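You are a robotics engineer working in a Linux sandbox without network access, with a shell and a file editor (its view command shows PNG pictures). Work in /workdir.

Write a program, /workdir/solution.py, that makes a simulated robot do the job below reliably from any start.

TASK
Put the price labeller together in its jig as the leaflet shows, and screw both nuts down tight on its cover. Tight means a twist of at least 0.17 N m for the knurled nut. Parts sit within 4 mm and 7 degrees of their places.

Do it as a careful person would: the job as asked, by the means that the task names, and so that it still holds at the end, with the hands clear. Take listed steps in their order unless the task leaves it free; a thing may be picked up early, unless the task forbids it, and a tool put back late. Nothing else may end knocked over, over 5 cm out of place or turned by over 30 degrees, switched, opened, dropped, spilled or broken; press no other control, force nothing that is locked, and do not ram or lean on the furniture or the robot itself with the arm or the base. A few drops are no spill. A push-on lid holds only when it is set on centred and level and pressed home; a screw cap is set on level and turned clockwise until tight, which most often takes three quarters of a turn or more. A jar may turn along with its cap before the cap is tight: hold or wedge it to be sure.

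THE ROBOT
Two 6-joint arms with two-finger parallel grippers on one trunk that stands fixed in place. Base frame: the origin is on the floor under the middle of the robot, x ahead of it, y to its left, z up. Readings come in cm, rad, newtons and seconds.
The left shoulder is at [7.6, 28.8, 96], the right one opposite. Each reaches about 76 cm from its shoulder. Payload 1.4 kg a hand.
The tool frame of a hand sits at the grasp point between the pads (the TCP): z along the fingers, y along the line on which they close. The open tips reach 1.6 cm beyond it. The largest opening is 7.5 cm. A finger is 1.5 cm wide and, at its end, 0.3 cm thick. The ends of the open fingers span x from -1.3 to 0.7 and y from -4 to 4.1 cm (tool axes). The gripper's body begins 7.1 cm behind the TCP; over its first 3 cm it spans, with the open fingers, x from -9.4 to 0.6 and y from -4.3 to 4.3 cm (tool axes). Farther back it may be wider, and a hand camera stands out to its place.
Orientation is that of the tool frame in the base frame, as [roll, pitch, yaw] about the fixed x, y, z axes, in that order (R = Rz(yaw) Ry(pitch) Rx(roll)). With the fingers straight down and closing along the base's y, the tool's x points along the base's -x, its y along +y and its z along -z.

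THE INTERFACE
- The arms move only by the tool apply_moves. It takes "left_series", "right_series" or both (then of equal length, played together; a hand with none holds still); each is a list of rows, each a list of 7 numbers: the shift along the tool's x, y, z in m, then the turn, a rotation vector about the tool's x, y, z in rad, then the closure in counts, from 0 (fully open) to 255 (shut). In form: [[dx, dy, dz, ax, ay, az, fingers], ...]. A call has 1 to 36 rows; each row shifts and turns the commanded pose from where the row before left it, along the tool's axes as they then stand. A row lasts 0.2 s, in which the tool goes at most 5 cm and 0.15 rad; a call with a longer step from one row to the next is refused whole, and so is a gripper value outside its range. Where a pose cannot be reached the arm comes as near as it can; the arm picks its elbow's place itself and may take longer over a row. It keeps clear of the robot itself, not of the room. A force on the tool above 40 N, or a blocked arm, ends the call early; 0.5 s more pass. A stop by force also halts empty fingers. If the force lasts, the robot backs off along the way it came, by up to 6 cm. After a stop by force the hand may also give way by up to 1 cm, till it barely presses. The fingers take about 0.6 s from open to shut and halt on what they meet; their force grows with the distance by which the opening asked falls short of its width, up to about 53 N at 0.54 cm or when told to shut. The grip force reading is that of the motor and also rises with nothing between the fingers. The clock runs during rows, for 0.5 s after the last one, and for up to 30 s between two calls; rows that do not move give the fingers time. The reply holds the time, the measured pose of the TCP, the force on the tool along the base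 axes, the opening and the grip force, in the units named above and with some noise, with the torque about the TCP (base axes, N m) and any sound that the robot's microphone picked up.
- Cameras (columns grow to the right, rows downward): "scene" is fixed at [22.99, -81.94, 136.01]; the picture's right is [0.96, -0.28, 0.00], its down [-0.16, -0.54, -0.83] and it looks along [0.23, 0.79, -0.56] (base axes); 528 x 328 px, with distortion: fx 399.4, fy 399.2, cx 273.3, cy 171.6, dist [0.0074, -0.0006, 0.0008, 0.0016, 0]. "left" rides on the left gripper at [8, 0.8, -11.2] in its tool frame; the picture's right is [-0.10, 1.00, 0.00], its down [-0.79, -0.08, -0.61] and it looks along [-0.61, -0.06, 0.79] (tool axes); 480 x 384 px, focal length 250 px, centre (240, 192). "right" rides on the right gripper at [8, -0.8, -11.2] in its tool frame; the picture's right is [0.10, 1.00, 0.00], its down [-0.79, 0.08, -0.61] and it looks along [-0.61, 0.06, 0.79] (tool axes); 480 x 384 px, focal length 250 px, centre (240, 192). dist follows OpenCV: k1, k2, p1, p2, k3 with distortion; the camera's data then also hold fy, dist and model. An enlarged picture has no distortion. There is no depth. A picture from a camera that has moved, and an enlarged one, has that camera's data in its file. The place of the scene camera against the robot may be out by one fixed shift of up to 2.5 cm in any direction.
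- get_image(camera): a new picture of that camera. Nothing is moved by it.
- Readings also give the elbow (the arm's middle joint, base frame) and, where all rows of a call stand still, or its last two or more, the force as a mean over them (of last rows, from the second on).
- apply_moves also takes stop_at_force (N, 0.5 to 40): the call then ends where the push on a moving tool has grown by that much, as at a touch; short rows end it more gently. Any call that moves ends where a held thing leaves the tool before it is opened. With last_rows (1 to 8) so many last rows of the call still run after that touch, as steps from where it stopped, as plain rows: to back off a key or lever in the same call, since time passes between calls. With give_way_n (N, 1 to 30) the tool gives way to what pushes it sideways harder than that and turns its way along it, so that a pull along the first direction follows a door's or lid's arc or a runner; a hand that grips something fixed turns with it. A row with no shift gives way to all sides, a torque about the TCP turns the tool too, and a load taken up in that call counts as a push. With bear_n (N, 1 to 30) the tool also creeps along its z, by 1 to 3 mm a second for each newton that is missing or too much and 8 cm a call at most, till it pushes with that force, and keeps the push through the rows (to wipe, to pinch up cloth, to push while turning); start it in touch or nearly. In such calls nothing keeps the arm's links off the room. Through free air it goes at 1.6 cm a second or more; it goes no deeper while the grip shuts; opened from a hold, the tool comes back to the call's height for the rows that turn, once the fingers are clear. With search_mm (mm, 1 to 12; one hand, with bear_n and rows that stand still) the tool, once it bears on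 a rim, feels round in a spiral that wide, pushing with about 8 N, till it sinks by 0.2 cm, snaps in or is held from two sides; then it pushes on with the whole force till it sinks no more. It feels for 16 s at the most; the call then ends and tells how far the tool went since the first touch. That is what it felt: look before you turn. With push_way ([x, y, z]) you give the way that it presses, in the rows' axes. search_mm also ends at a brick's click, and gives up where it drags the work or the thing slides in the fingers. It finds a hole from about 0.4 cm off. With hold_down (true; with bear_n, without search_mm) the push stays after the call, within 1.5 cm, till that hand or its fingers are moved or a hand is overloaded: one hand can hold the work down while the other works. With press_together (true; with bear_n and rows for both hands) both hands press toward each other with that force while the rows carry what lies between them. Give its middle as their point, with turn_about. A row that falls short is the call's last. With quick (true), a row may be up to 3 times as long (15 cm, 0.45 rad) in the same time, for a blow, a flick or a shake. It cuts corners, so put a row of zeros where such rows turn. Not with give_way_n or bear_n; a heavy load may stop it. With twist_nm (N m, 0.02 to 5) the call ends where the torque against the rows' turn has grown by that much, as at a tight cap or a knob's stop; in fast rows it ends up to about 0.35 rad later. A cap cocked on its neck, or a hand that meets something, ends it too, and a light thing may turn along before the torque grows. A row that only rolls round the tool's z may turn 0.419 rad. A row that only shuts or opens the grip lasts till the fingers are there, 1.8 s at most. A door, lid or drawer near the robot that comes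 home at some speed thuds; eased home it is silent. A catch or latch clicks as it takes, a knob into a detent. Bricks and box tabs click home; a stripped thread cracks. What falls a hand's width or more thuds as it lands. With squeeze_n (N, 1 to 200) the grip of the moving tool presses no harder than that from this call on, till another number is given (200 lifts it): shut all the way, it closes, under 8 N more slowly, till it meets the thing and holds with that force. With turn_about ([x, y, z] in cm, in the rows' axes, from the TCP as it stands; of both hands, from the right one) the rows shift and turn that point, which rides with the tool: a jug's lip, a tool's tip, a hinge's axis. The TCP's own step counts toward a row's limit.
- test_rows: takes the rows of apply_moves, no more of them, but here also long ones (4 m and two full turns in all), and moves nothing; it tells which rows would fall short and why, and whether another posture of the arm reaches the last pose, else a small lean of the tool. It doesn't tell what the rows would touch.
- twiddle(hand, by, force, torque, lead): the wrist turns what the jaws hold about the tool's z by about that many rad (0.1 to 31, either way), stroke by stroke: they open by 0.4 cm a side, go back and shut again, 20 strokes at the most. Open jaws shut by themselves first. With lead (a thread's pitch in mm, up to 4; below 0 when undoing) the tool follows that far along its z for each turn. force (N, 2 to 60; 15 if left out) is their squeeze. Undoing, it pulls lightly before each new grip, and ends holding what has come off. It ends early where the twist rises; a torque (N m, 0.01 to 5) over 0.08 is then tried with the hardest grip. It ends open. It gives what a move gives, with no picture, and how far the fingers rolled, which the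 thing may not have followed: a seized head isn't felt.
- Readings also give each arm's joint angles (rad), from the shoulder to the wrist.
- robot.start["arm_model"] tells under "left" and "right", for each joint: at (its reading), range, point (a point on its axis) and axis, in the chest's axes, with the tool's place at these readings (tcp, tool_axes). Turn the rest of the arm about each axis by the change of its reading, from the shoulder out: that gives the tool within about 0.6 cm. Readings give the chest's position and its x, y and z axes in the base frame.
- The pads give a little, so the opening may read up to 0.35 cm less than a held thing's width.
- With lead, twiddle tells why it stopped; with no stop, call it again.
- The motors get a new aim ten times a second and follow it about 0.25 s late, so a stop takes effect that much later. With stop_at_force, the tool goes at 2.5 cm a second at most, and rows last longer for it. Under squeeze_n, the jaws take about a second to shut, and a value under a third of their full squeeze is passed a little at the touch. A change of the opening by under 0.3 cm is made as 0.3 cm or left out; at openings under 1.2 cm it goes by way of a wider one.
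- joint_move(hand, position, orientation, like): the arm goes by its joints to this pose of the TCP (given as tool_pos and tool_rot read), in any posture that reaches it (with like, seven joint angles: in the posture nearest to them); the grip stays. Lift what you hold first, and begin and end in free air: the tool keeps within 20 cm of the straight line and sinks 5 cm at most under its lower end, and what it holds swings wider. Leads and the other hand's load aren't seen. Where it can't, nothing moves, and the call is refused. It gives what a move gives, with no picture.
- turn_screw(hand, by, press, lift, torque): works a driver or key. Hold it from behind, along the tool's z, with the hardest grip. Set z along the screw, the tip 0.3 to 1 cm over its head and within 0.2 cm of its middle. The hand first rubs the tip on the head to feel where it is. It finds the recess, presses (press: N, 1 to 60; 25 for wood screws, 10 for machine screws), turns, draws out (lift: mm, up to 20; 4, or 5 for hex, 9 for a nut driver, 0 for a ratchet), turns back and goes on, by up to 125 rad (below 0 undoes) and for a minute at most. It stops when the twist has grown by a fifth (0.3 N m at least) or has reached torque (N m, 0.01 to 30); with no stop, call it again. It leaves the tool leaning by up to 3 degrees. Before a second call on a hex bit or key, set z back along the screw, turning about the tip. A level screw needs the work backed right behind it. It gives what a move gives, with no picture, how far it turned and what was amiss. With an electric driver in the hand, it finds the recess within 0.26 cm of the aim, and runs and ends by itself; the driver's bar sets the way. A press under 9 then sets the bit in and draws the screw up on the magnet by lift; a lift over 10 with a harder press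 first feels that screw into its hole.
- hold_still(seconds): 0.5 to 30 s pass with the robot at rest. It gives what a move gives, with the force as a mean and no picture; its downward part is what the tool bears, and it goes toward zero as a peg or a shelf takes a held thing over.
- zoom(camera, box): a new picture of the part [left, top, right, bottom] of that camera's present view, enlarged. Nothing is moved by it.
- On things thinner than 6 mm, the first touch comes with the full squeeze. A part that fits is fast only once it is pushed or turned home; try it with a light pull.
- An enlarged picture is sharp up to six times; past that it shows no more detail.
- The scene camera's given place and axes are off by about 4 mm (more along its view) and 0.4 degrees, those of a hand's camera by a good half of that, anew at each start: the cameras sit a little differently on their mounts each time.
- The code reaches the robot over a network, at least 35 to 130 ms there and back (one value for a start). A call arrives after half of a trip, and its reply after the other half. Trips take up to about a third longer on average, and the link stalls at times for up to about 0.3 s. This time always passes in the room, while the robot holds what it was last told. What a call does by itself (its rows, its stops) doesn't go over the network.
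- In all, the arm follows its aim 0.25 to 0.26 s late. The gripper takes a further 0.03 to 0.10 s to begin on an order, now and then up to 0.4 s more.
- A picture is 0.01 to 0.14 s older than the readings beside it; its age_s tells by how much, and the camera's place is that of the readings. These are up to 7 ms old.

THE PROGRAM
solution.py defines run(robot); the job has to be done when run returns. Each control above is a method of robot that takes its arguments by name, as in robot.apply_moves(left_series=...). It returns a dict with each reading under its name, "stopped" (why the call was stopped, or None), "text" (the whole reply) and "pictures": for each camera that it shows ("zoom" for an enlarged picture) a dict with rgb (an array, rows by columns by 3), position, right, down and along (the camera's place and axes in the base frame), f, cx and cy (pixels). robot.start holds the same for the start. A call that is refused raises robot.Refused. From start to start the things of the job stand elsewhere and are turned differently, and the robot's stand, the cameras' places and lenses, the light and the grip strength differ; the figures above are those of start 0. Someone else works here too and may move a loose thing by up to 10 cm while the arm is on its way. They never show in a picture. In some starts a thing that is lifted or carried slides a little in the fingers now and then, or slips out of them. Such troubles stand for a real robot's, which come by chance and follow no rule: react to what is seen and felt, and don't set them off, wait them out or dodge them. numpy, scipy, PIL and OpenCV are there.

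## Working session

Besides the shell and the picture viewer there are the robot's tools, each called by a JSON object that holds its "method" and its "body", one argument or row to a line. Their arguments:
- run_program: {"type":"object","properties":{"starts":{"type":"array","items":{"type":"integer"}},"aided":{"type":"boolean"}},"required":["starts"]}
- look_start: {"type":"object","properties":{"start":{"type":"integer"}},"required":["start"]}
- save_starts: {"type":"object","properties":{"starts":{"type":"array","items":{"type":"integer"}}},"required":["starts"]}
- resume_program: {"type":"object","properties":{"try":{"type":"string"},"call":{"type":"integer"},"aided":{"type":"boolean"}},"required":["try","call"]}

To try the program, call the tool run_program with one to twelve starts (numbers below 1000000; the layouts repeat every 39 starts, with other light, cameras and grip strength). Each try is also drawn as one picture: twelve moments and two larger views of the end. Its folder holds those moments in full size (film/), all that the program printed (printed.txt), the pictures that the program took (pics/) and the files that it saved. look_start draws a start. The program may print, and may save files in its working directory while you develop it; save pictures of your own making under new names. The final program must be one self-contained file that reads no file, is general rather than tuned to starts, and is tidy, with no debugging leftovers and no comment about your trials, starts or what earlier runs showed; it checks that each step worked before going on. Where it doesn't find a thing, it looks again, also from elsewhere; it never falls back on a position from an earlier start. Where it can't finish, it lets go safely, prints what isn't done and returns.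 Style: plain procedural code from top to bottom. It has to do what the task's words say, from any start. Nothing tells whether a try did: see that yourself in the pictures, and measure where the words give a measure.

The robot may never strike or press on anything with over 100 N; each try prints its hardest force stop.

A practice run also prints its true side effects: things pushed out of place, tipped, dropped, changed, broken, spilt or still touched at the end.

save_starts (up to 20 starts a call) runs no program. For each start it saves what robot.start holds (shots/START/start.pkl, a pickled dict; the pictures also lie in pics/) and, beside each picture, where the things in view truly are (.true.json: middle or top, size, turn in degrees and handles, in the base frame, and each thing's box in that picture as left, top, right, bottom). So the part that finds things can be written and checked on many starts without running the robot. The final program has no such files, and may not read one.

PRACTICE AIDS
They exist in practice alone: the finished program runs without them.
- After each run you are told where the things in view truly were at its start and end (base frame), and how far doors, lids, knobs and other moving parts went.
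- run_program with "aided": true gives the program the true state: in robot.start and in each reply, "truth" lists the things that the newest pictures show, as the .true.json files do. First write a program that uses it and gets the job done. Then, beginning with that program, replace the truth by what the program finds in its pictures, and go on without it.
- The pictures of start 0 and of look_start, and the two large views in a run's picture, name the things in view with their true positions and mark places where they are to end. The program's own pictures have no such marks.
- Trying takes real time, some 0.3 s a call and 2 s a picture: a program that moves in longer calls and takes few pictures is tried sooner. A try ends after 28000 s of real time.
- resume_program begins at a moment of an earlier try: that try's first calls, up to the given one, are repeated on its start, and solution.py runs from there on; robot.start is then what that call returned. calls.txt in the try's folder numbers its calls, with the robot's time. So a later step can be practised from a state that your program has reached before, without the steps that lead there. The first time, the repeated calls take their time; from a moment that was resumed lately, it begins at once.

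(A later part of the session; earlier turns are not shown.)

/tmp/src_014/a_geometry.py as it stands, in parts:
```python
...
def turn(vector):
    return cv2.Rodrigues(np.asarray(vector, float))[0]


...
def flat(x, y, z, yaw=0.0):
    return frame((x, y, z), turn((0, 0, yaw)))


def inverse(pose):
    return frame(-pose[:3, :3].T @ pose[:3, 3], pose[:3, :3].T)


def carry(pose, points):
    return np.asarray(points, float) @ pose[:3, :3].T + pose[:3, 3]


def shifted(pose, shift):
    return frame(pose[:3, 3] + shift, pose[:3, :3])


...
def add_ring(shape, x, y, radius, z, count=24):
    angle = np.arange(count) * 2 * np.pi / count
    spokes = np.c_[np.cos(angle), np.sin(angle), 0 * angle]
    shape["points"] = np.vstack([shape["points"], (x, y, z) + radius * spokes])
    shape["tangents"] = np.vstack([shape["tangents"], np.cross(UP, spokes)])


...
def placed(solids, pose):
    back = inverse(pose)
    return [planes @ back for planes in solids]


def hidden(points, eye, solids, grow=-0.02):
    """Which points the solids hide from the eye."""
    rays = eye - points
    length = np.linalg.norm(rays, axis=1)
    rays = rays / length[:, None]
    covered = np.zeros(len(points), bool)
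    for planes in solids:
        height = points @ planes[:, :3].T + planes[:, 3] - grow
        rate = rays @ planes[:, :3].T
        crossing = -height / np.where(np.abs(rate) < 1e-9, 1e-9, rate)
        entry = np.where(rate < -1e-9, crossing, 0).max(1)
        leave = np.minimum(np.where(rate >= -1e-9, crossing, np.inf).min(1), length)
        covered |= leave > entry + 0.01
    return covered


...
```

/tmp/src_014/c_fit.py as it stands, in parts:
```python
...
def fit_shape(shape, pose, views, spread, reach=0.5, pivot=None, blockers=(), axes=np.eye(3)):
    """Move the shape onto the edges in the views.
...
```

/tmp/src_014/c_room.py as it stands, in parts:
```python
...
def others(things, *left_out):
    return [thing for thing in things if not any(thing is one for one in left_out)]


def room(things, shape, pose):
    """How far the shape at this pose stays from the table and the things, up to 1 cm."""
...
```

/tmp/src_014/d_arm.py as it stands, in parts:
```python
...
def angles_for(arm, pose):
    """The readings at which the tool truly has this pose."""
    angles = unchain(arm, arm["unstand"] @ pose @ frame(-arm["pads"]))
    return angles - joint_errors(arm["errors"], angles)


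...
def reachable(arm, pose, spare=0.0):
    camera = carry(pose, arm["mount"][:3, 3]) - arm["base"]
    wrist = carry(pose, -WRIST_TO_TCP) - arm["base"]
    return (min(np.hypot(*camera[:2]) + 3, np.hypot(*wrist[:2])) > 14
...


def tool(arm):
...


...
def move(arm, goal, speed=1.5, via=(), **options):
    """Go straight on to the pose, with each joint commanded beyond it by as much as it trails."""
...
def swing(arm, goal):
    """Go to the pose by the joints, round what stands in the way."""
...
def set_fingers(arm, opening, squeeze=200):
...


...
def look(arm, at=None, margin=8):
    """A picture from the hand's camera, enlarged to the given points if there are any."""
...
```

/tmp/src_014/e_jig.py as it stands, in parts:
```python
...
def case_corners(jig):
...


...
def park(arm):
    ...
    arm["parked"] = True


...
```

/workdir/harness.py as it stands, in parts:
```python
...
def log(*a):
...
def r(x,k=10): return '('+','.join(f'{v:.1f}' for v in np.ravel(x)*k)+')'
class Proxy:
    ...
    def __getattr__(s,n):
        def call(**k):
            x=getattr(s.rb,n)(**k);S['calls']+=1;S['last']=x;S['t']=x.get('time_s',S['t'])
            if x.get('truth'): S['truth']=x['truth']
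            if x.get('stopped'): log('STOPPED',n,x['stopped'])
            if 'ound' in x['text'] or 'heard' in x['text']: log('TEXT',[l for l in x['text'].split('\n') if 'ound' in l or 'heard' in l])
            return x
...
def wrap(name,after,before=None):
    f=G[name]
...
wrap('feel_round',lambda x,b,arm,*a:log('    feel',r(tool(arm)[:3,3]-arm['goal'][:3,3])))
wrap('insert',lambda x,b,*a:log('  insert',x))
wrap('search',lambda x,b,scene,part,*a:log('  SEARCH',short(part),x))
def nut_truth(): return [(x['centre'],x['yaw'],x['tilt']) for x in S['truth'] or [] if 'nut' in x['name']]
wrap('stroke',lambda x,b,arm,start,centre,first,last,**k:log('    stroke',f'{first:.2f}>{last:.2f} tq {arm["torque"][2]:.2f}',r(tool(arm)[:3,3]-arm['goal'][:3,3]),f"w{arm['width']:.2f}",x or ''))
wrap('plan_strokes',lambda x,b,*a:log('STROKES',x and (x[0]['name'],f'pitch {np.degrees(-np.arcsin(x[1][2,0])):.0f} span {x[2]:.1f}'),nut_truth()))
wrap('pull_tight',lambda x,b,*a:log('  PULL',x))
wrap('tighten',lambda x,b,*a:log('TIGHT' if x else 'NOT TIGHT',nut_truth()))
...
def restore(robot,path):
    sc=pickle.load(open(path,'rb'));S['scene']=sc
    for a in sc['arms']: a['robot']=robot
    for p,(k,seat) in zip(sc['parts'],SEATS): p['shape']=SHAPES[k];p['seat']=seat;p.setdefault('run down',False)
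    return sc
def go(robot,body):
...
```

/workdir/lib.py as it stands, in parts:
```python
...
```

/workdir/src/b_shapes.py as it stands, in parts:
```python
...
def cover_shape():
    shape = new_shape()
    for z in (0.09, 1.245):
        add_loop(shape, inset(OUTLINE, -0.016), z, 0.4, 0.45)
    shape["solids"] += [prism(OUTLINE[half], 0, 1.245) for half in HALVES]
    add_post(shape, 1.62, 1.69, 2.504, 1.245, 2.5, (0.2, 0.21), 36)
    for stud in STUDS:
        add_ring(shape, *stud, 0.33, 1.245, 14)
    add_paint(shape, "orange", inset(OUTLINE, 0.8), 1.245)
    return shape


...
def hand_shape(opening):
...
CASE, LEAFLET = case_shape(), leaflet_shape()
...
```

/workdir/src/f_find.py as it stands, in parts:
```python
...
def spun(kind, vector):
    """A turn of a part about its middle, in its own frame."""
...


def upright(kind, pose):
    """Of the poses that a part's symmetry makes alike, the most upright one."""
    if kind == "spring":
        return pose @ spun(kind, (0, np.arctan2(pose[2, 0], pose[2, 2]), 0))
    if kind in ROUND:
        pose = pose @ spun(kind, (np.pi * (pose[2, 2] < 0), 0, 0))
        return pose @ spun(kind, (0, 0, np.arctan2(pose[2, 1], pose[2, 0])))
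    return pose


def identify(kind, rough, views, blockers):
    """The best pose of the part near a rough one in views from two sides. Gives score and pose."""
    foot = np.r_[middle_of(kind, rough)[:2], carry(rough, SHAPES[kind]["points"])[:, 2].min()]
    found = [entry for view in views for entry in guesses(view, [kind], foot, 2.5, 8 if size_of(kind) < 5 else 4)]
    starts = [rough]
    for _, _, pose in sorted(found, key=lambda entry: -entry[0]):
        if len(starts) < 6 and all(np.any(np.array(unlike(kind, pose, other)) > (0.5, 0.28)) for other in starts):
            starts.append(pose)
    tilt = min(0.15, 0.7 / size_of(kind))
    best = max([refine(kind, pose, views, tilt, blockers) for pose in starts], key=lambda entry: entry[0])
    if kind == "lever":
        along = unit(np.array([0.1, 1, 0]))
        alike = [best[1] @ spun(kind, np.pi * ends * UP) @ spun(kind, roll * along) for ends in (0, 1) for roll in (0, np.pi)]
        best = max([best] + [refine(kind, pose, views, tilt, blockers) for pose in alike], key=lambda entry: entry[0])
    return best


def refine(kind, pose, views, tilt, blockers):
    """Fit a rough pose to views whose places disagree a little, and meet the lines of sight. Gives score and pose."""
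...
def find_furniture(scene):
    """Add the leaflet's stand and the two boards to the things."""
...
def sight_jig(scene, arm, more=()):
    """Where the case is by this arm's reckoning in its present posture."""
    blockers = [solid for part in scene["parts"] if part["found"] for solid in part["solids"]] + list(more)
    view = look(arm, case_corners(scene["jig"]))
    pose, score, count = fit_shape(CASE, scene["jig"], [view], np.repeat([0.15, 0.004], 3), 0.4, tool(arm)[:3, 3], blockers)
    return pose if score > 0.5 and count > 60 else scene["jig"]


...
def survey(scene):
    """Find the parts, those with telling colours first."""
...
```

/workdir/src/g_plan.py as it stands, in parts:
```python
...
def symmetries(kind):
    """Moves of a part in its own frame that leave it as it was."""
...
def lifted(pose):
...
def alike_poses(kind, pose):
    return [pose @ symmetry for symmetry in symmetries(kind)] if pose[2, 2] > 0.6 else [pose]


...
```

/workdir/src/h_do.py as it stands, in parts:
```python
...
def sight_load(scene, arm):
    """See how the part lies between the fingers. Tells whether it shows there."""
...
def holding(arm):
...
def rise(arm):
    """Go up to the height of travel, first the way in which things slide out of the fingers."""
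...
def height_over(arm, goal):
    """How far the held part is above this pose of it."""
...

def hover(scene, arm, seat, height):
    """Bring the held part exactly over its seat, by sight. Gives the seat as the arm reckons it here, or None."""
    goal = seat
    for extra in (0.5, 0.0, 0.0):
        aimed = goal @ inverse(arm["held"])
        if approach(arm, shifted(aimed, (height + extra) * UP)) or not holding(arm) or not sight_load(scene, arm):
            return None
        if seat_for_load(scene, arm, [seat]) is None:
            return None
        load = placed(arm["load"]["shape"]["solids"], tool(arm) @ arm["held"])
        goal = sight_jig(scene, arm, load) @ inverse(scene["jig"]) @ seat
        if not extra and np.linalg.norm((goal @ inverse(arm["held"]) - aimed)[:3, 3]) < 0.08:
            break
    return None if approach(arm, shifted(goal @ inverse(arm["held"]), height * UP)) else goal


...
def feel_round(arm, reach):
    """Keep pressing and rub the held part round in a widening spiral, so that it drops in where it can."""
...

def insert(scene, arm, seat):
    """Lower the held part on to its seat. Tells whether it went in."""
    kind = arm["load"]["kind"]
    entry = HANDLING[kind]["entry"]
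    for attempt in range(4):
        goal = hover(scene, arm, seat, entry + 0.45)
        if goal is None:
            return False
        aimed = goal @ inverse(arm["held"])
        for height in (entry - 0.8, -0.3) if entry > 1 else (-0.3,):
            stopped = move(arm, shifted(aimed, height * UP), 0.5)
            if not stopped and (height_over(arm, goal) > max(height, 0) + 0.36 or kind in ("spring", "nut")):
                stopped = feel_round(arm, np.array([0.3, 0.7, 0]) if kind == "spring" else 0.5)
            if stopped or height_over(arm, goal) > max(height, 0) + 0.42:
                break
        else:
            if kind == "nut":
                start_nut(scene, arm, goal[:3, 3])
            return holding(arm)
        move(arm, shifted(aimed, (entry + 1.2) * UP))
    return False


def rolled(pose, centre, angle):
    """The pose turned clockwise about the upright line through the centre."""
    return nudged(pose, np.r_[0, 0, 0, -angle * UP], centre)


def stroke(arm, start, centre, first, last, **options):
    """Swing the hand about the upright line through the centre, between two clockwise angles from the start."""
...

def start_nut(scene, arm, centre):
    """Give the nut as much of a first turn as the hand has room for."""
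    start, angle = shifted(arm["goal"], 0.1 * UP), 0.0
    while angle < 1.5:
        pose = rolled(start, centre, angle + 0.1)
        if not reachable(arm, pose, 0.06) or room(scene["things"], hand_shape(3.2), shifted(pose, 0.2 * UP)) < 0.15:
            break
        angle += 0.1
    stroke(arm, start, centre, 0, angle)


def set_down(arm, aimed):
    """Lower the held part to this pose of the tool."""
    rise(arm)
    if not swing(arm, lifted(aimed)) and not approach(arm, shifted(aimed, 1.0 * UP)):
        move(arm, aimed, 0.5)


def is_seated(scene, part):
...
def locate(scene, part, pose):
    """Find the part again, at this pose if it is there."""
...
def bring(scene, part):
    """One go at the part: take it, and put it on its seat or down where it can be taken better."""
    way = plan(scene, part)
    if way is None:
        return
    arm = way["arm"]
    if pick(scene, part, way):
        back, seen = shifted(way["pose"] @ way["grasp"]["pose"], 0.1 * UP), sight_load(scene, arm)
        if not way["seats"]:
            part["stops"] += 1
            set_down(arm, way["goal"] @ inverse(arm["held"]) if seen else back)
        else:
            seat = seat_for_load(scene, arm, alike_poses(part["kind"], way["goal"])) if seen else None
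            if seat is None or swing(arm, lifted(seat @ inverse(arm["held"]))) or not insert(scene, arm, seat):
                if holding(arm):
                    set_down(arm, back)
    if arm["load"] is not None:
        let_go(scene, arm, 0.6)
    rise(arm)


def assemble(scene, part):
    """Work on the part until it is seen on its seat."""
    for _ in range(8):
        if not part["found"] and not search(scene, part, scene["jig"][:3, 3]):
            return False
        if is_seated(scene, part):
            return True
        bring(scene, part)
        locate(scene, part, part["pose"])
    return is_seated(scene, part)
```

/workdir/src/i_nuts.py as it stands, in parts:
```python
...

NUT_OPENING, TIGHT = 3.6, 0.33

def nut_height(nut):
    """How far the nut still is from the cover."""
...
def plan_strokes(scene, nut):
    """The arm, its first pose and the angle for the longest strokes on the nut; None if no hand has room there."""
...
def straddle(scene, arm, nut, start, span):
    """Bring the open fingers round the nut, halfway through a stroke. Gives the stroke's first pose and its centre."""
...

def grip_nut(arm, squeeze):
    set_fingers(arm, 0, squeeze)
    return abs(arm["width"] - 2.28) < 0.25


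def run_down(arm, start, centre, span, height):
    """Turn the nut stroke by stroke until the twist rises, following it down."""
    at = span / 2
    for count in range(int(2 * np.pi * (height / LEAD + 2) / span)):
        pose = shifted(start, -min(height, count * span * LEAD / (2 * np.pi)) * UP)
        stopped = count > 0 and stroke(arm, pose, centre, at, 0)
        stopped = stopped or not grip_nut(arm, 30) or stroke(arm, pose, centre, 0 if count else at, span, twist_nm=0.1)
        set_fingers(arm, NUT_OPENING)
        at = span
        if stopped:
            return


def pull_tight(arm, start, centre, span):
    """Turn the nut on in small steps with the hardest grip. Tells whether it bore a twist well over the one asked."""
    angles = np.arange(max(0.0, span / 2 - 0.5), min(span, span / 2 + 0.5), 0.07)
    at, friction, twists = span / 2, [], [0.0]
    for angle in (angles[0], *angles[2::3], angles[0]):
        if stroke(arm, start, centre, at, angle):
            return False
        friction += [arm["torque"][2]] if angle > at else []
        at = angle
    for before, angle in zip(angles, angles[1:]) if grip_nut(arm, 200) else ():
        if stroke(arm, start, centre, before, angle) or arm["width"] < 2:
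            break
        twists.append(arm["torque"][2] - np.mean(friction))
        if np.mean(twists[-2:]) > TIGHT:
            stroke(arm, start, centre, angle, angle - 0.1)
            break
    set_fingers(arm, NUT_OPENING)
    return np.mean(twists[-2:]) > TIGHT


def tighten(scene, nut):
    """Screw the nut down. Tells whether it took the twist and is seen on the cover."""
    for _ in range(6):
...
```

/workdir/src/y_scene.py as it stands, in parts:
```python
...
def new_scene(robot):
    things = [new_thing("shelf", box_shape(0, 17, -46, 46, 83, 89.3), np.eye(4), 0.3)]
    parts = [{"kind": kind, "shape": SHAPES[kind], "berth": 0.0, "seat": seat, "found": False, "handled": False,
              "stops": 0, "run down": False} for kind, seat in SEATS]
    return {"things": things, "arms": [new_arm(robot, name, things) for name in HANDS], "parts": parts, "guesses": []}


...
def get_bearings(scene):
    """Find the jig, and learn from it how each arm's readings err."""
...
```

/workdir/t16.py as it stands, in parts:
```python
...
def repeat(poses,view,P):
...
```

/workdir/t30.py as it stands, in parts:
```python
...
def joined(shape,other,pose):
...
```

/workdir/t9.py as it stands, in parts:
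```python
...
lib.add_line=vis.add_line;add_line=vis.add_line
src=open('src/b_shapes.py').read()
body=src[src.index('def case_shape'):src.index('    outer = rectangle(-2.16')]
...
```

View /tmp/a.png

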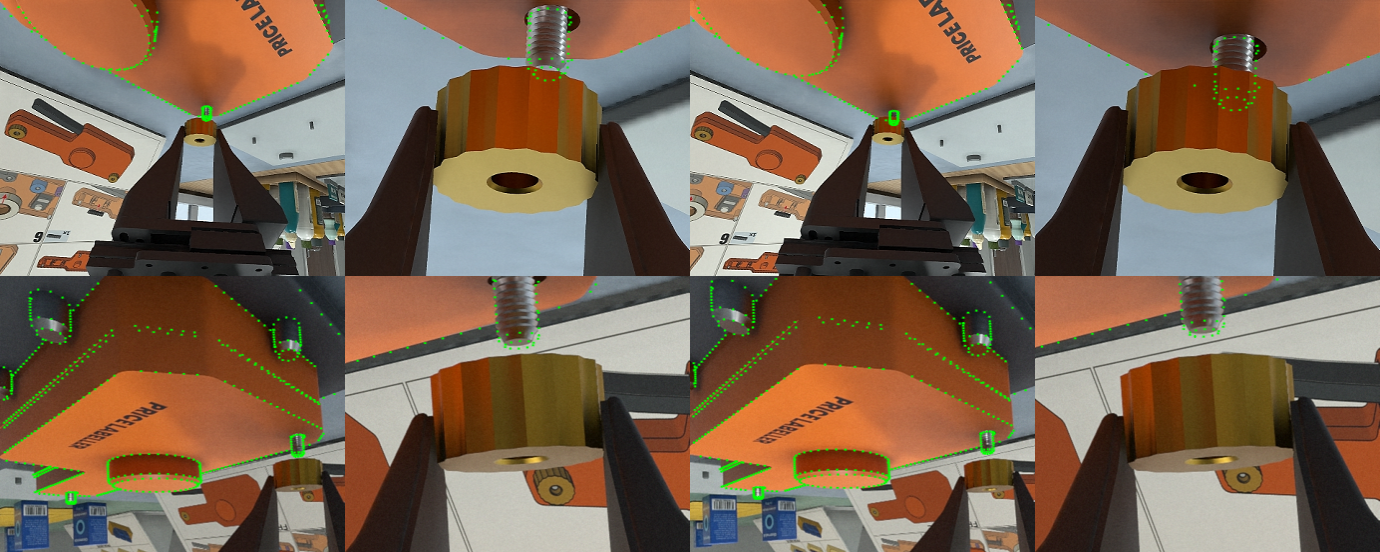

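```bash
cd /workdir && cp -r src /tmp/src_018 && python - <<'E'
import re
def sub(f,a,b):
    s=open(f).read();assert s.count(a)==1,(f,a,s.count(a));open(f,'w').write(s.replace(a,b))
sub('src/a_geometry.py','''def hidden(points''','''def joined(shape, other, pose):
    """One shape of two; the other one stands upright at this pose in the first."""
    barrels = [(*carry(pose, (x, y, 0))[:2], radius, low + pose[2, 3], high + pose[2, 3])
               for x, y, radius, low, high in other["barrels"]]
    return dict(shape, points=np.vstack([shape["points"], carry(pose, other["points"])]),
                tangents=np.vstack([shape["tangents"], other["tangents"] @ pose[:3, :3].T]),
                solids=shape["solids"] + placed(other["solids"], pose), barrels=shape["barrels"] + barrels)


def hidden(points''')
sub('src/b_shapes.py','add_ring(shape, *stud, 0.33, 1.245, 14)','add_ring(shape, *stud, 0.4, 1.245, 14)')
sub('src/f_find.py','''    blockers = [solid for part in scene["parts"] if part["found"] for solid in part["solids"]] + list(more)
    view = look(arm, case_corners(scene["jig"]))
    pose, score, count = fit_shape(CASE, scene["jig"], [view], np.repeat([0.15, 0.004], 3), 0.4, tool(arm)[:3, 3], blockers)
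    return pose if score > 0.5 and count > 60 else scene["jig"]''','''    shape, parts = CASE, [part for part in scene["parts"] if part["found"]]
    for cover in [part for part in parts if part["kind"] == "cover" and part["done"]]:
        shape, parts = joined(CASE, cover["shape"], inverse(scene["jig"]) @ cover["pose"]), others(parts, cover)
    blockers = [solid for part in parts for solid in part["solids"]] + list(more)
    view = look(arm, case_corners(scene["jig"]))
    pose, score, count = fit_shape(shape, scene["jig"], [view], np.repeat([0.15, 0.004], 3), 0.5, tool(arm)[:3, 3], blockers)
    return pose if score > 0.5 and count > 60 else scene["jig"]''')
sub('src/f_find.py','''        pose = pose @ spun(kind, (np.pi * (pose[2, 2] < 0), 0, 0))
''','''        pose = pose @ spun(kind, (np.pi * (pose[2, 2] < 0 and kind != "nut"), 0, 0))
''')
sub('src/f_find.py','''    """Of the poses that a part's symmetry makes alike, the most upright one."""''','''    """Of the poses that a part's symmetry makes alike, the most upright one. A nut's two faces only look alike."""''')
sub('src/f_find.py','''        best = max([best] + [refine(kind, pose, views, tilt, blockers) for pose in alike], key=lambda entry: entry[0])
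    return best''','''        best = max([best] + [refine(kind, pose, views, tilt, blockers) for pose in alike], key=lambda entry: entry[0])
    if kind == "nut" and best[1][:3, 2] @ rough[:3, 2] < 0:
        best = best[0], upright(kind, best[1] @ spun(kind, (np.pi, 0, 0)))
    return best''')
sub('src/g_plan.py','''    return [pose @ symmetry for symmetry in symmetries(kind)] if pose[2, 2] > 0.6 else [pose]''','''    return [pose @ symmetry for symmetry in symmetries(kind)] if abs(pose[2, 2]) > 0.6 else [pose]''')
sub('src/y_scene.py','''"stops": 0, "run down": False}''','''"done": False, "stops": 0, "run down": False}''')
sub('harness.py',"p.setdefault('run down',False)","p.setdefault('run down',False);p.setdefault('done',lib.is_seated(sc,p))")
E
```

```text
(no output)
```

```bash
cd /workdir && cat > sub.py <<'E'
def sub(f,a,b):
    f=f if '.' in f else [g for g in __import__('glob').glob(f'/workdir/src/{f}*.py')][0]
    s=open(f).read();assert s.count(a)==1,(f,a,s.count(a));open(f,'w').write(s.replace(a,b))
E
python - <<'E'
from sub import sub
sub('h_do','''def hover(scene, arm, seat, height):''','''def sight_seat(scene, arm, seat):
    """The seat as the arm reckons it in its present posture."""
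    load = placed(arm["load"]["shape"]["solids"], tool(arm) @ arm["held"])
    return sight_jig(scene, arm, load) @ inverse(scene["jig"]) @ seat


def hover(scene, arm, seat, height):''')
sub('h_do','''        load = placed(arm["load"]["shape"]["solids"], tool(arm) @ arm["held"])
        goal = sight_jig(scene, arm, load) @ inverse(scene["jig"]) @ seat
''','''        goal = sight_seat(scene, arm, seat)
''')
s=open('src/h_do.py').read()
a=s.index('def insert(');b=s.index('def rolled(')
s=s[:a]+'''def insert(scene, arm, seat):
    """Lower the held part on to its seat. Tells whether it went in."""
    kind = arm["load"]["kind"]
    entry = HANDLING[kind]["entry"]
    for _ in range(4):
        goal = hover(scene, arm, seat, entry + 0.45)
        if goal is None:
            return False
        aimed = goal @ inverse(arm["held"])
        for height in (entry - 0.8, -0.3) if entry > 1 else (-0.3,):
            stopped = move(arm, shifted(aimed, height * UP), 0.5)
            if not stopped and (height_over(arm, goal) > max(height, 0) + 0.36 or kind == "spring"):
                stopped = feel_round(arm, np.array([0.3, 0.7, 0]) if kind == "spring" else 0.5)
            if stopped or height_over(arm, goal) > max(height, 0) + 0.42:
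                break
        else:
            return holding(arm)
        move(arm, shifted(aimed, (entry + 1.2) * UP))
    return False


'''+s[b:]
a=s.index('def start_nut(');b=s.index('def set_down(')
s=s[:a]+'''def first_turn(scene, arm, centre):
    """Turn the held nut as far as the hand has room for."""
    start, angle = shifted(arm["goal"], 0.2 * UP), 0.0
    while angle < 2:
        pose = rolled(start, centre, angle + 0.1)
        if not reachable(arm, pose, 0.06) or room(scene["things"], hand_shape(3.2), shifted(pose, 0.25 * UP)) < 0.15:
            break
        angle += 0.1
    stroke(arm, start, centre, 0, angle)


def start_nut(scene, arm, seat):
    """Set the held nut on the thread of its stud, and give it a first turn. Tells whether the thread took it."""
    slid = 0
    for attempt in range(5):
        goal = hover(scene, arm, seat, 0.7)
        if goal is None:
            return False
        aimed = goal @ inverse(arm["held"])
        if not move(arm, shifted(aimed, -0.45 * UP), 0.5) and not feel_round(arm, 0.5 + 0.08 * attempt) and sight_load(scene, arm):
            goal = sight_seat(scene, arm, seat)
            off = (tool(arm) @ arm["held"] - goal)[:3, 3]
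            if np.hypot(*off[:2]) < 0.2 and -0.24 < off[2] < 0.11:
                first_turn(scene, arm, goal[:3, 3])
                return holding(arm)
            slid += off[2] < -0.24
        move(arm, shifted(aimed, 1.5 * UP))
        if slid == 2:
            # A nut that slides down over the thread is upside down.
            arm["held"] = arm["held"] @ spun("nut", (np.pi, 0, 0))
            return False
    return False


'''+s[b:]
s=s.replace('''            if seat is None or swing(arm, lifted(seat @ inverse(arm["held"]))) or not insert(scene, arm, seat):
''','''            fit = start_nut if part["kind"] == "nut" else insert
            if seat is None or swing(arm, lifted(seat @ inverse(arm["held"]))) or not fit(scene, arm, seat):
''').replace('''        if is_seated(scene, part):
            return True
        bring(scene, part)
        locate(scene, part, part["pose"])
    return is_seated(scene, part)''','''        if is_seated(scene, part):
            break
        bring(scene, part)
        locate(scene, part, part["pose"])
    part["done"] = is_seated(scene, part)
    return part["done"]''')
open('src/h_do.py','w').write(s)
sub('harness.py',"wrap('insert',lambda x,b,*a:log('  insert',x))","wrap('insert',lambda x,b,*a:log('  insert',x))\nwrap('start_nut',lambda x,b,*a:log('  start_nut',x))\nwrap('sight_seat',lambda x,b,scene,arm,seat:log('   off',r((tool(arm)@arm['held']-x)[:3,3])))")
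E
python -c "import harness"
```

```text
(no output)
```

{"method": "resume_program", "body": {
  "try": "014_start3",
  "call": 383,
  "aided": true
}}

```text
start 3: the program ran to its end; ended at 1378 s after 292 calls; force stops 0; side effects: none; picture: runs/019_start3/film.png
truly, at the start (base frame, cm): label roll middle [38.6, 16.1, 75.9], turned 85.0 degrees; feed wheel middle [69.0, 29.5, 75.0], turned -59.0 degrees; ink roller middle [43.9, 19.3, 75.8], turned 87.0 degrees; print head middle [50.8, 22.9, 75.9], turned -167.0 degrees; return spring middle [35.4, 28.8, 75.4], turned 59.0 degrees; squeeze lever middle [29.3, 30.8, 75.0], turned 100.0 degrees; labeller cover middle [47.7, -36.7, 76.1], turned 180.0 degrees; knurled nut middle [49.5, -20.7, 74.6], turned 2.0 degrees; knurled nut middle [41.3, -23.8, 75.2], turned -64.0 degrees; labeller parts board middle [48.5, 26.0, 75.2], turned -90.0 degrees; labeller jig middle [51.0, -4.0, 75.2], turned -90.0 degrees; labeller case middle [51.2, -3.9, 77.3], turned -90.0 degrees; cover board middle [47.6, -34.5, 74.8], turned -93.0 degrees
truly, at the end (base frame, cm): squeeze lever middle [47.6, -8.8, 76.7], turned -88.0 degrees; labeller cover middle [51.2, -3.9, 78.4], turned -89.0 degrees; knurled nut middle [54.5, 6.6, 79.0], turned 19.0 degrees; knurled nut middle [52.5, -14.2, 79.0], turned -135.0 degrees; cover board middle [47.6, -34.5, 74.8], turned -93.0 degrees; labeller parts board middle [48.5, 26.0, 75.2], turned -90.0 degrees; bleach ticket middle [53.6, 57.2, 77.1], turned -90.0 degrees; cistern block box middle [61.0, -53.5, 78.1], turned -86.0 degrees; toilet cleaner ticket middle [58.4, 57.2, 77.1], turned -90.0 degrees; bathroom cleaner ticket middle [53.6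, 66.8, 77.1], turned -90.0 degrees; ticket board middle [56.0, 62.0, 75.0], turned -90.0 degrees
```

```bash
cd /workdir && grep -v -E "approach|stroke .*>0.00" runs/019_start3/log.txt | cut -c1-130 | awk '{print}' | head -170
```

```text
[0] PLAN nut right cost 1.2 pitch 35 open 3.6 seat q (0.2,0.6,2.1,-0.2,0.0,0.0) (0.6,1.1,1.0,0.5,0.0,0.0)
[4]    sight nut 0.99 (0.5,1.4,0.3) deg(-0.0,0.4,0.0)
[10]     move z9.3 (-1.4,-0.1,-0.7) F (3.3,-0.1,-1.6) w2.30
[10]   pick nut True w 2.30/2.36
[11]    sight nut 0.99 (-1.0,0.0,-0.3) deg(0.0,-0.1,-0.0)
[14]    sight nut 1.00 (-0.0,0.0,0.1) deg(0.0,-0.1,-0.0)
[15]    jig 0.87 n134 (-1.5,2.9,0.6) mrad(0.4,1.4,1.1)
[15]    off (-0.5,-5.4,6.3)
[17]    sight nut 1.00 (-0.1,0.0,0.1) deg(0.0,-0.0,-0.0)
[18]    jig 0.82 n131 (-1.6,2.8,0.7) mrad(-0.8,1.6,0.9)
[18]    off (-0.1,0.6,8.1)
[20]     move z6.6 (2.2,2.1,6.3) F (2.1,1.5,2.6) w2.30
[21]     feel (2.2,0.3,7.1)
[22]    sight nut 1.00 (-0.0,0.0,0.0) deg(0.0,0.1,-0.0)
[23]    jig 0.88 n116 (-0.9,1.9,0.4) mrad(0.4,2.3,1.2)
[23]    off (1.9,1.3,3.0)
[24]     move z8.5 (-0.6,-0.4,-1.5) F (-4.5,-4.3,-1.4) w2.30
[26]    sight nut 1.00 (-0.1,-0.0,0.1) deg(0.0,0.0,-0.0)
[27]    jig 0.89 n140 (-1.3,2.7,0.9) mrad(0.3,2.2,0.5)
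[27]    off (0.4,-1.0,11.8)
[29]    sight nut 1.00 (-0.1,-0.0,0.1) deg(0.0,-0.0,-0.0)
[30]    jig 0.81 n138 (-1.4,2.7,0.4) mrad(-0.1,1.8,1.0)
[30]    off (0.7,-0.3,9.9)
[32]     move z6.6 (0.0,0.5,3.8) F (5.1,1.9,2.8) w2.30
[33]     feel (0.8,-0.6,3.5)
[34]    sight nut 1.00 (0.2,0.0,-0.2) deg(-0.1,0.2,0.0)
[35]    jig 0.85 n110 (-0.7,2.5,0.4) mrad(0.1,1.5,0.6)
[35]    off (-0.2,-0.6,-0.9)
[36]     stroke 0.00>0.70 tq 0.02 (0.2,-0.6,1.6) w2.27 
[36]   start_nut True
[38]     move z9.3 (2.0,1.0,3.6) F (-2.9,-3.0,0.0) w2.95
[43]    jig 0.88 n209 (0.2,-0.9,-0.5) mrad(2.6,1.3,-3.0)
[46]    jig 0.77 n677 (0.6,0.6,-0.2) mrad(1.8,0.8,0.8)
[46]   identify nut 0.98 (3.7,10.6,5.5) y-165 T0
[46] DONE nut (0.5,0.1,-1.4) t=694
[46] SNAP 8
[46] STROKES ('left', 'pitch 30 span 2.4') [([54.6, 6.6, 79.6], -7.0, 0), ([41.3, -23.8, 75.2], -64.0, 42)]
[50]    sight nut 0.99 (-0.4,0.5,0.1) deg(0.0,0.0,-0.0)
[54]     stroke 1.20>2.40 tq 0.06 (0.3,1.3,-0.9) w2.30 
[58]     stroke 0.00>2.40 tq 0.03 (-0.3,-1.4,1.8) w2.27 
[62]     stroke 0.00>2.40 tq 0.04 (-0.5,-1.6,1.7) w2.20 
[66]     stroke 0.00>2.40 tq 0.01 (-0.7,-0.5,1.4) w2.23 
[70]     stroke 0.00>2.40 tq 0.06 (-0.5,-0.5,0.9) w2.27 
[74]     stroke 0.00>2.40 tq 0.03 (-0.5,-0.3,-0.7) w2.30 
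[78]     stroke 0.00>2.40 tq 0.05 (-1.6,-0.1,0.1) w2.27 
[82]     stroke 0.00>2.40 tq 0.02 (-0.7,-0.1,1.4) w2.20 
[86]     stroke 0.00>2.40 tq 0.05 (-1.5,-0.1,2.5) w2.20 
[90]     stroke 0.00>2.40 tq 0.08 (-1.3,-0.6,-1.5) w2.27 
[94]     stroke 0.00>2.40 tq 0.03 (-1.3,-0.8,1.9) w2.30 
[98]     stroke 0.00>2.40 tq 0.06 (-1.5,1.0,1.0) w2.20 
[102]     stroke 0.00>2.40 tq 0.06 (-1.5,-0.3,0.6) w2.20 
[106]     stroke 0.00>2.40 tq 0.06 (-1.8,0.8,1.8) w2.20 
[110]     stroke 0.00>2.40 tq 0.11 (-1.1,1.5,-0.2) w2.23 
[114] STOPPED apply_moves stopped in row 24 (left hand): the held thing left the tool; the commanded pose is now the measured one
[114]     stroke 0.00>2.40 tq 0.00 (0.0,0.0,0.0) w0.00 stopped in row 24 (left hand): the held thing left the tool; the commanded 
[116]     move z9.6 (1.2,0.7,2.3) F (2.3,-1.1,0.1) w3.60
[121]    jig 0.79 n206 (-0.7,-1.9,-1.0) mrad(1.0,1.1,-1.1)
[124]    jig 0.73 n667 (-0.4,-0.5,0.5) mrad(2.2,-5.2,-0.9)
[124]   identify nut 0.97 (3.7,10.6,4.9) y159 T1
[124] DONE nut (0.7,-0.1,-6.8) t=959
[124] SNAP 8
[124] STROKES ('left', 'pitch 30 span 2.4') [([54.7, 6.5, 79.0], 30.0, 0), ([41.3, -23.8, 75.2], -64.0, 42)]
[128]    sight nut 1.00 (-1.4,-1.2,-0.0) deg(0.0,-0.0,-0.0)
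[131]     stroke 1.20>0.70 tq -0.04 (0.2,0.1,0.5) w3.60 
[132]     stroke 0.70>0.84 tq 0.01 (-0.5,-0.7,-1.7) w3.60 
[133]     stroke 0.84>1.05 tq 0.03 (0.4,0.4,-0.8) w3.60 
[134]     stroke 1.05>1.26 tq 0.01 (-0.3,-0.8,-0.9) w3.60 
[135]     stroke 1.26>1.47 tq -0.01 (0.9,-1.6,1.6) w3.60 
[136]     stroke 1.47>1.68 tq 0.08 (0.3,-0.4,0.8) w3.60 
[137]     stroke 1.68>0.70 tq -0.06 (-0.3,-1.5,1.8) w3.60 
[139]     stroke 0.70>0.77 tq 0.12 (1.4,0.3,1.8) w2.20 
[140]     stroke 0.77>0.84 tq 0.18 (1.8,0.2,2.1) w2.20 
[141]     stroke 0.84>0.91 tq 0.23 (1.8,0.2,2.1) w2.20 
[142]     stroke 0.91>0.98 tq 0.25 (1.7,0.0,1.5) w2.16 
[143]     stroke 0.98>1.05 tq 0.35 (1.8,0.2,1.6) w2.16 
[144]     stroke 1.05>1.12 tq 0.44 (1.8,-0.5,2.1) w2.16 
[145]     stroke 1.12>1.02 tq -0.27 (-0.1,-1.1,1.6) w2.16 
[146]   PULL True
[147]     move z9.3 (1.0,-0.1,-0.4) F (-0.1,-0.2,-0.6) w3.56
[151]    jig 0.78 n202 (-1.2,-1.8,-1.1) mrad(-0.9,3.3,3.3)
[154]    jig 0.71 n670 (-0.2,-0.6,0.1) mrad(1.1,-2.1,1.4)
[154]   identify nut 0.97 (3.6,10.6,4.9) y95 T0
[154] TIGHT [([54.5, 6.5, 79.0], 19.0, 0), ([41.3, -23.8, 75.2], -64.0, 42)]
[154] PLAN nut right cost 0.8 pitch -1 open 3.6 seat q (0.3,0.6,2.0,0.4,-0.1,1.0) (0.3,0.6,2.0,-0.1,0.0,-0.0)
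[159]    sight nut 1.00 (1.3,-0.4,0.5) deg(0.5,-0.2,0.6)
[163]     move z9.3 (-1.1,0.0,-0.7) F (0.3,-0.9,-0.9) w2.23
[163]   pick nut True w 2.23/2.36
[164]    sight nut 0.99 (-1.2,0.0,-0.6) deg(-0.2,-5.1,0.1)
[167]    sight nut 1.00 (-0.0,0.0,0.0) deg(-0.1,-0.3,0.1)
[168]    jig 0.77 n443 (0.5,0.7,0.1) mrad(-1.9,2.1,1.7)
[168]    off (-3.9,-2.2,9.4)
[170]    sight nut 1.00 (0.0,0.0,0.0) deg(-0.1,0.1,0.1)
[171]    jig 0.74 n436 (0.4,1.1,0.1) mrad(-1.0,2.3,2.6)
[171]    off (0.6,-0.3,8.7)
[173]     move z6.4 (-0.4,-0.9,3.5) F (-0.8,-1.1,3.3) w2.23
[174]     feel (-0.2,-0.9,3.6)
[175]    sight nut 0.99 (-0.0,-0.0,-0.1) deg(0.0,-0.1,-0.0)
[176]    jig 0.80 n381 (0.5,1.1,-0.1) mrad(-0.6,2.0,0.8)
[176]    off (-0.4,-0.9,-0.7)
[177]     stroke 0.00>1.70 tq 0.06 (-1.0,-1.1,0.7) w2.23 
[177]   start_nut True
[179]     move z9.3 (1.4,-1.3,-1.3) F (-2.3,-0.4,0.2) w2.92
[183]    jig 0.84 n525 (1.0,-1.0,0.3) mrad(-0.0,-0.5,1.3)
[186]    jig 0.92 n364 (1.1,-1.5,-0.6) mrad(-2.9,-0.3,-1.0)
[186]   identify nut 0.97 (1.6,-10.2,5.5) y175 T0
[186] DONE nut (-0.4,-0.4,-0.8) t=1062
[186] SNAP 9
[186] STROKES ('right', 'pitch 10 span 2.4') [([54.6, 6.5, 79.0], 19.0, 0), ([52.5, -14.3, 79.6], 139.0, 0)]
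[190]    sight nut 0.98 (-0.6,-1.6,-0.3) deg(-0.0,0.0,0.0)
[194]     stroke 1.20>2.40 tq 0.03 (-0.5,1.3,-3.4) w2.27 
[198]     stroke 0.00>2.40 tq 0.06 (-0.9,2.6,-5.5) w2.30 
[202]     stroke 0.00>2.40 tq 0.06 (-1.5,1.9,-6.4) w2.27 
[206]     stroke 0.00>2.40 tq 0.07 (-0.3,3.0,-4.5) w2.23 
[210]     stroke 0.00>2.40 tq 0.04 (0.1,2.7,-3.4) w2.23 
[214]     stroke 0.00>2.40 tq 0.03 (0.8,2.9,-4.1) w2.27 
[218]     stroke 0.00>2.40 tq 0.04 (0.7,3.3,-2.9) w2.30 
[222]     stroke 0.00>2.40 tq 0.04 (0.9,3.1,-3.6) w2.30 
[226]     stroke 0.00>2.40 tq 0.03 (0.4,3.7,-2.7) w2.27 
[230]     stroke 0.00>2.40 tq 0.02 (2.0,3.0,-0.2) w2.20 
[234]     stroke 0.00>2.40 tq 0.02 (1.6,3.5,-2.6) w2.23 
[238]     stroke 0.00>2.40 tq 0.04 (2.2,2.7,-2.8) w2.27 
[242]     stroke 0.00>2.40 tq 0.03 (2.0,3.6,-1.6) w2.30 
[246]     stroke 0.00>2.40 tq 0.00 (2.8,1.8,-1.0) w2.30 
[250]     stroke 0.00>2.40 tq 0.03 (3.5,2.1,0.9) w2.20 
[254] STOPPED apply_moves stopped in row 16 (right hand): the torque grew by the amount asked; the commanded pose is now the measu
[254]     stroke 0.00>2.40 tq 0.03 (0.0,0.0,0.0) w2.23 stopped in row 16 (right hand): the torque grew by the amount asked; the co
[256]     move z9.3 (0.5,-1.2,-0.1) F (0.1,0.3,-2.1) w3.64
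[261]    jig 0.81 n560 (-0.4,1.5,0.5) mrad(-1.2,-3.2,4.1)
[264]    jig 0.76 n362 (0.7,-0.1,-0.2) mrad(0.2,2.0,-2.6)
[264]   identify nut 0.99 (1.5,-10.2,5.0) y-114 T1
[264] DONE nut (-1.0,-0.1,-6.1) t=1332
[264] SNAP 9
[264] STROKES ('right', 'pitch 10 span 2.4') [([54.7, 6.6, 79.0], 19.0, 0), ([52.5, -14.2, 79.0], -133.0, 0)]
[268]    sight nut 1.00 (-0.8,-0.9,-0.3) deg(0.0,0.0,-0.0)
[271]     stroke 1.20>0.70 tq -0.06 (-3.4,-0.5,-2.5) w3.60 
[272]     stroke 0.70>0.84 tq 0.04 (-1.7,0.2,-1.7) w3.60 
[273]     stroke 0.84>1.05 tq 0.02 (-1.4,0.9,-1.7) w3.60 
[274]     stroke 1.05>1.26 tq -0.01 (-0.9,0.3,-3.0) w3.60 
[275]     stroke 1.26>1.47 tq 0.05 (-4.0,-0.3,-3.2) w3.60 
[276]     stroke 1.47>1.68 tq 0.00 (-4.9,-1.0,-2.9) w3.60 
[277]     stroke 1.68>0.70 tq 0.03 (-2.8,0.4,-3.4) w3.60 
[279]     stroke 0.70>0.77 tq 0.36 (-2.8,-2.0,-3.2) w2.20 
[280]     stroke 0.77>0.84 tq 0.42 (-2.8,-2.5,-3.1) w2.20 
[281]     stroke 0.84>0.74 tq -0.14 (-2.5,-0.5,-3.1) w2.20 
[282]   PULL True
[283]     move z9.3 (-0.9,0.9,0.7) F (-1.0,-0.8,-0.7) w3.60
[287]    jig 0.81 n566 (-0.7,1.2,0.2) mrad(-0.3,-4.4,4.7)
[290]    jig 0.88 n368 (0.8,-0.4,0.3) mrad(-3.1,-0.4,3.4)
[290]   identify nut 0.99 (1.6,-10.2,4.9) y-128 T1
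[290] TIGHT [([54.5, 6.6, 79.0], 19.0, 0), ([52.5, -14.2, 79.0], -135.0, 0)]
```

```bash
cd /workdir && python - <<'E'
s=open('src/i_nuts.py').read()
a=s.index('def grip_nut(')
s=s[:a]+'''def grip_nut(arm, squeeze):
    set_fingers(arm, 0, squeeze)
    return abs(arm["width"] - 2.28) < 0.25


def feel_twist(arm, start, centre, span, friction):
    """Make a stroke in steps, till the nut is tight. Gives the twists felt beyond the joints' friction."""
    at, twists = 0.0, [0.0]
    while at < span and np.mean(twists[-2:]) < TIGHT:
        step = 0.3 if twists[-1] < 0.13 else 0.07 if twists[-1] < TIGHT else 0.01
        if stroke(arm, start, centre, at, min(span, at + step), rest=3) or arm["width"] < 2:
            break
        at = min(span, at + step)
        twists.append(arm["torque"][2] - friction)
    return at, twists


def screw(arm, start, centre, span, height):
    """Turn the nut stroke by stroke, following it down. Tells whether it bore a twist well over the one asked."""
    if stroke(arm, start, centre, span / 2, 0):
        return False
    at, twists = feel_twist(arm, start, centre, span, 0.0)
    friction, sink = np.median(twists[1:] or [0.0]), span * LEAD / (2 * np.pi)
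    for left in np.arange(height, -2.5 * LEAD, -sink):
        pose = shifted(start, (max(left, 0.0) - height) * UP)
        if not arm["in_step"] or stroke(arm, pose, centre, at, 0):
            return False
        arm["trail"] = arm["trail"] + 0.5 * (angles_for(arm, pose) - arm["angles"])
        if left > 2.5 * LEAD:
            at = span
            turned = grip_nut(arm, 30) and not stroke(arm, pose, centre, 0, span, twist_nm=0.2)
        else:
            turned = grip_nut(arm, 200)
            at, twists = feel_twist(arm, pose, centre, span, friction) if turned else (0.0, [0.0])
            if np.mean(twists[-2:]) >= TIGHT:
                stroke(arm, pose, centre, at, at - 0.15)
                return True
        if not turned:
            return False
        set_fingers(arm, NUT_OPENING)
    return False


def tighten(scene, nut):
    """Screw the nut down. Tells whether it took the twist and is seen on the cover."""
    for _ in range(5):
        way = plan_strokes(scene, nut) if assemble(scene, nut) else None
        if way is None:
            return False
        arm, start, span = way
        stance = straddle(scene, arm, nut, start, span)
        tight = stance is not None and screw(arm, *stance, span, max(0.0, nut_height(nut)))
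        set_fingers(arm, NUT_OPENING)
        rise(arm)
        if locate(scene, nut, flat(*nut["pose"][:2, 3], TABLE + NUT_DOWN)) and tight and nut_height(nut) < 0.25:
            return True
    return False
'''
s=s.replace("TIGHT = 3.6, 0.33","TIGHT = 3.6, 0.32").replace('Gives the twists felt beyond the joints\' friction.','Gives the angle reached and the twists beyond friction.')
open('src/i_nuts.py','w').write(s)
from sub import sub
sub('y_scene',', "run down": False','')
sub('h_do','for attempt in range(5):','for attempt in range(7):')
sub('h_do','0.5 + 0.08 * attempt','0.6')
sub('harness.py',"wrap('pull_tight',lambda x,b,*a:log('  PULL',x))","wrap('screw',lambda x,b,*a:log('  SCREW',x))\nwrap('feel_twist',lambda x,b,arm,*a:log('   twist',f'{x[0]:.2f}',r(x[1][1:],100),r(tool(arm)[:3,3]-arm['goal'][:3,3]),f\"w{arm['width']:.2f}\"))")
sub('harness.py',"**k:log('    stroke'","**k:'rest' in k or log('    stroke'")
E
cat > src/z_run.py <<'E'


def share_studs(scene):
    """Give each nut the stud on its own side."""
    first, second = scene["parts"][-2:]
    if first["found"] and second["found"] and first["pose"][1, 3] < second["pose"][1, 3]:
        first["seat"], second["seat"] = second["seat"], first["seat"]
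E
cat > solution.py <<'E'
import sys; sys.path.insert(0,'/workdir')
from harness import *
def body(robot):
    sc=lib.new_scene(robot); lib.get_bearings(sc); lib.find_furniture(sc); lib.survey(sc)
    lib.share_studs(sc)
    for p in sc['parts']:
        if not (lib.tighten if p['kind']=='nut' else lib.assemble)(sc,p): print('failed',p['kind']);break
    for a in sc['arms']: lib.park(a)
def run(robot): go(robot,body)
E
python - <<'E'
from sub import sub
sub('harness.py',"            x=getattr(s.rb,n)(**k);","            if S['calls']>S.get('cap',1100): raise RuntimeError('call cap')\n            x=getattr(s.rb,n)(**k);")
E
python -c "import harness"
```

```text
(no output)
```

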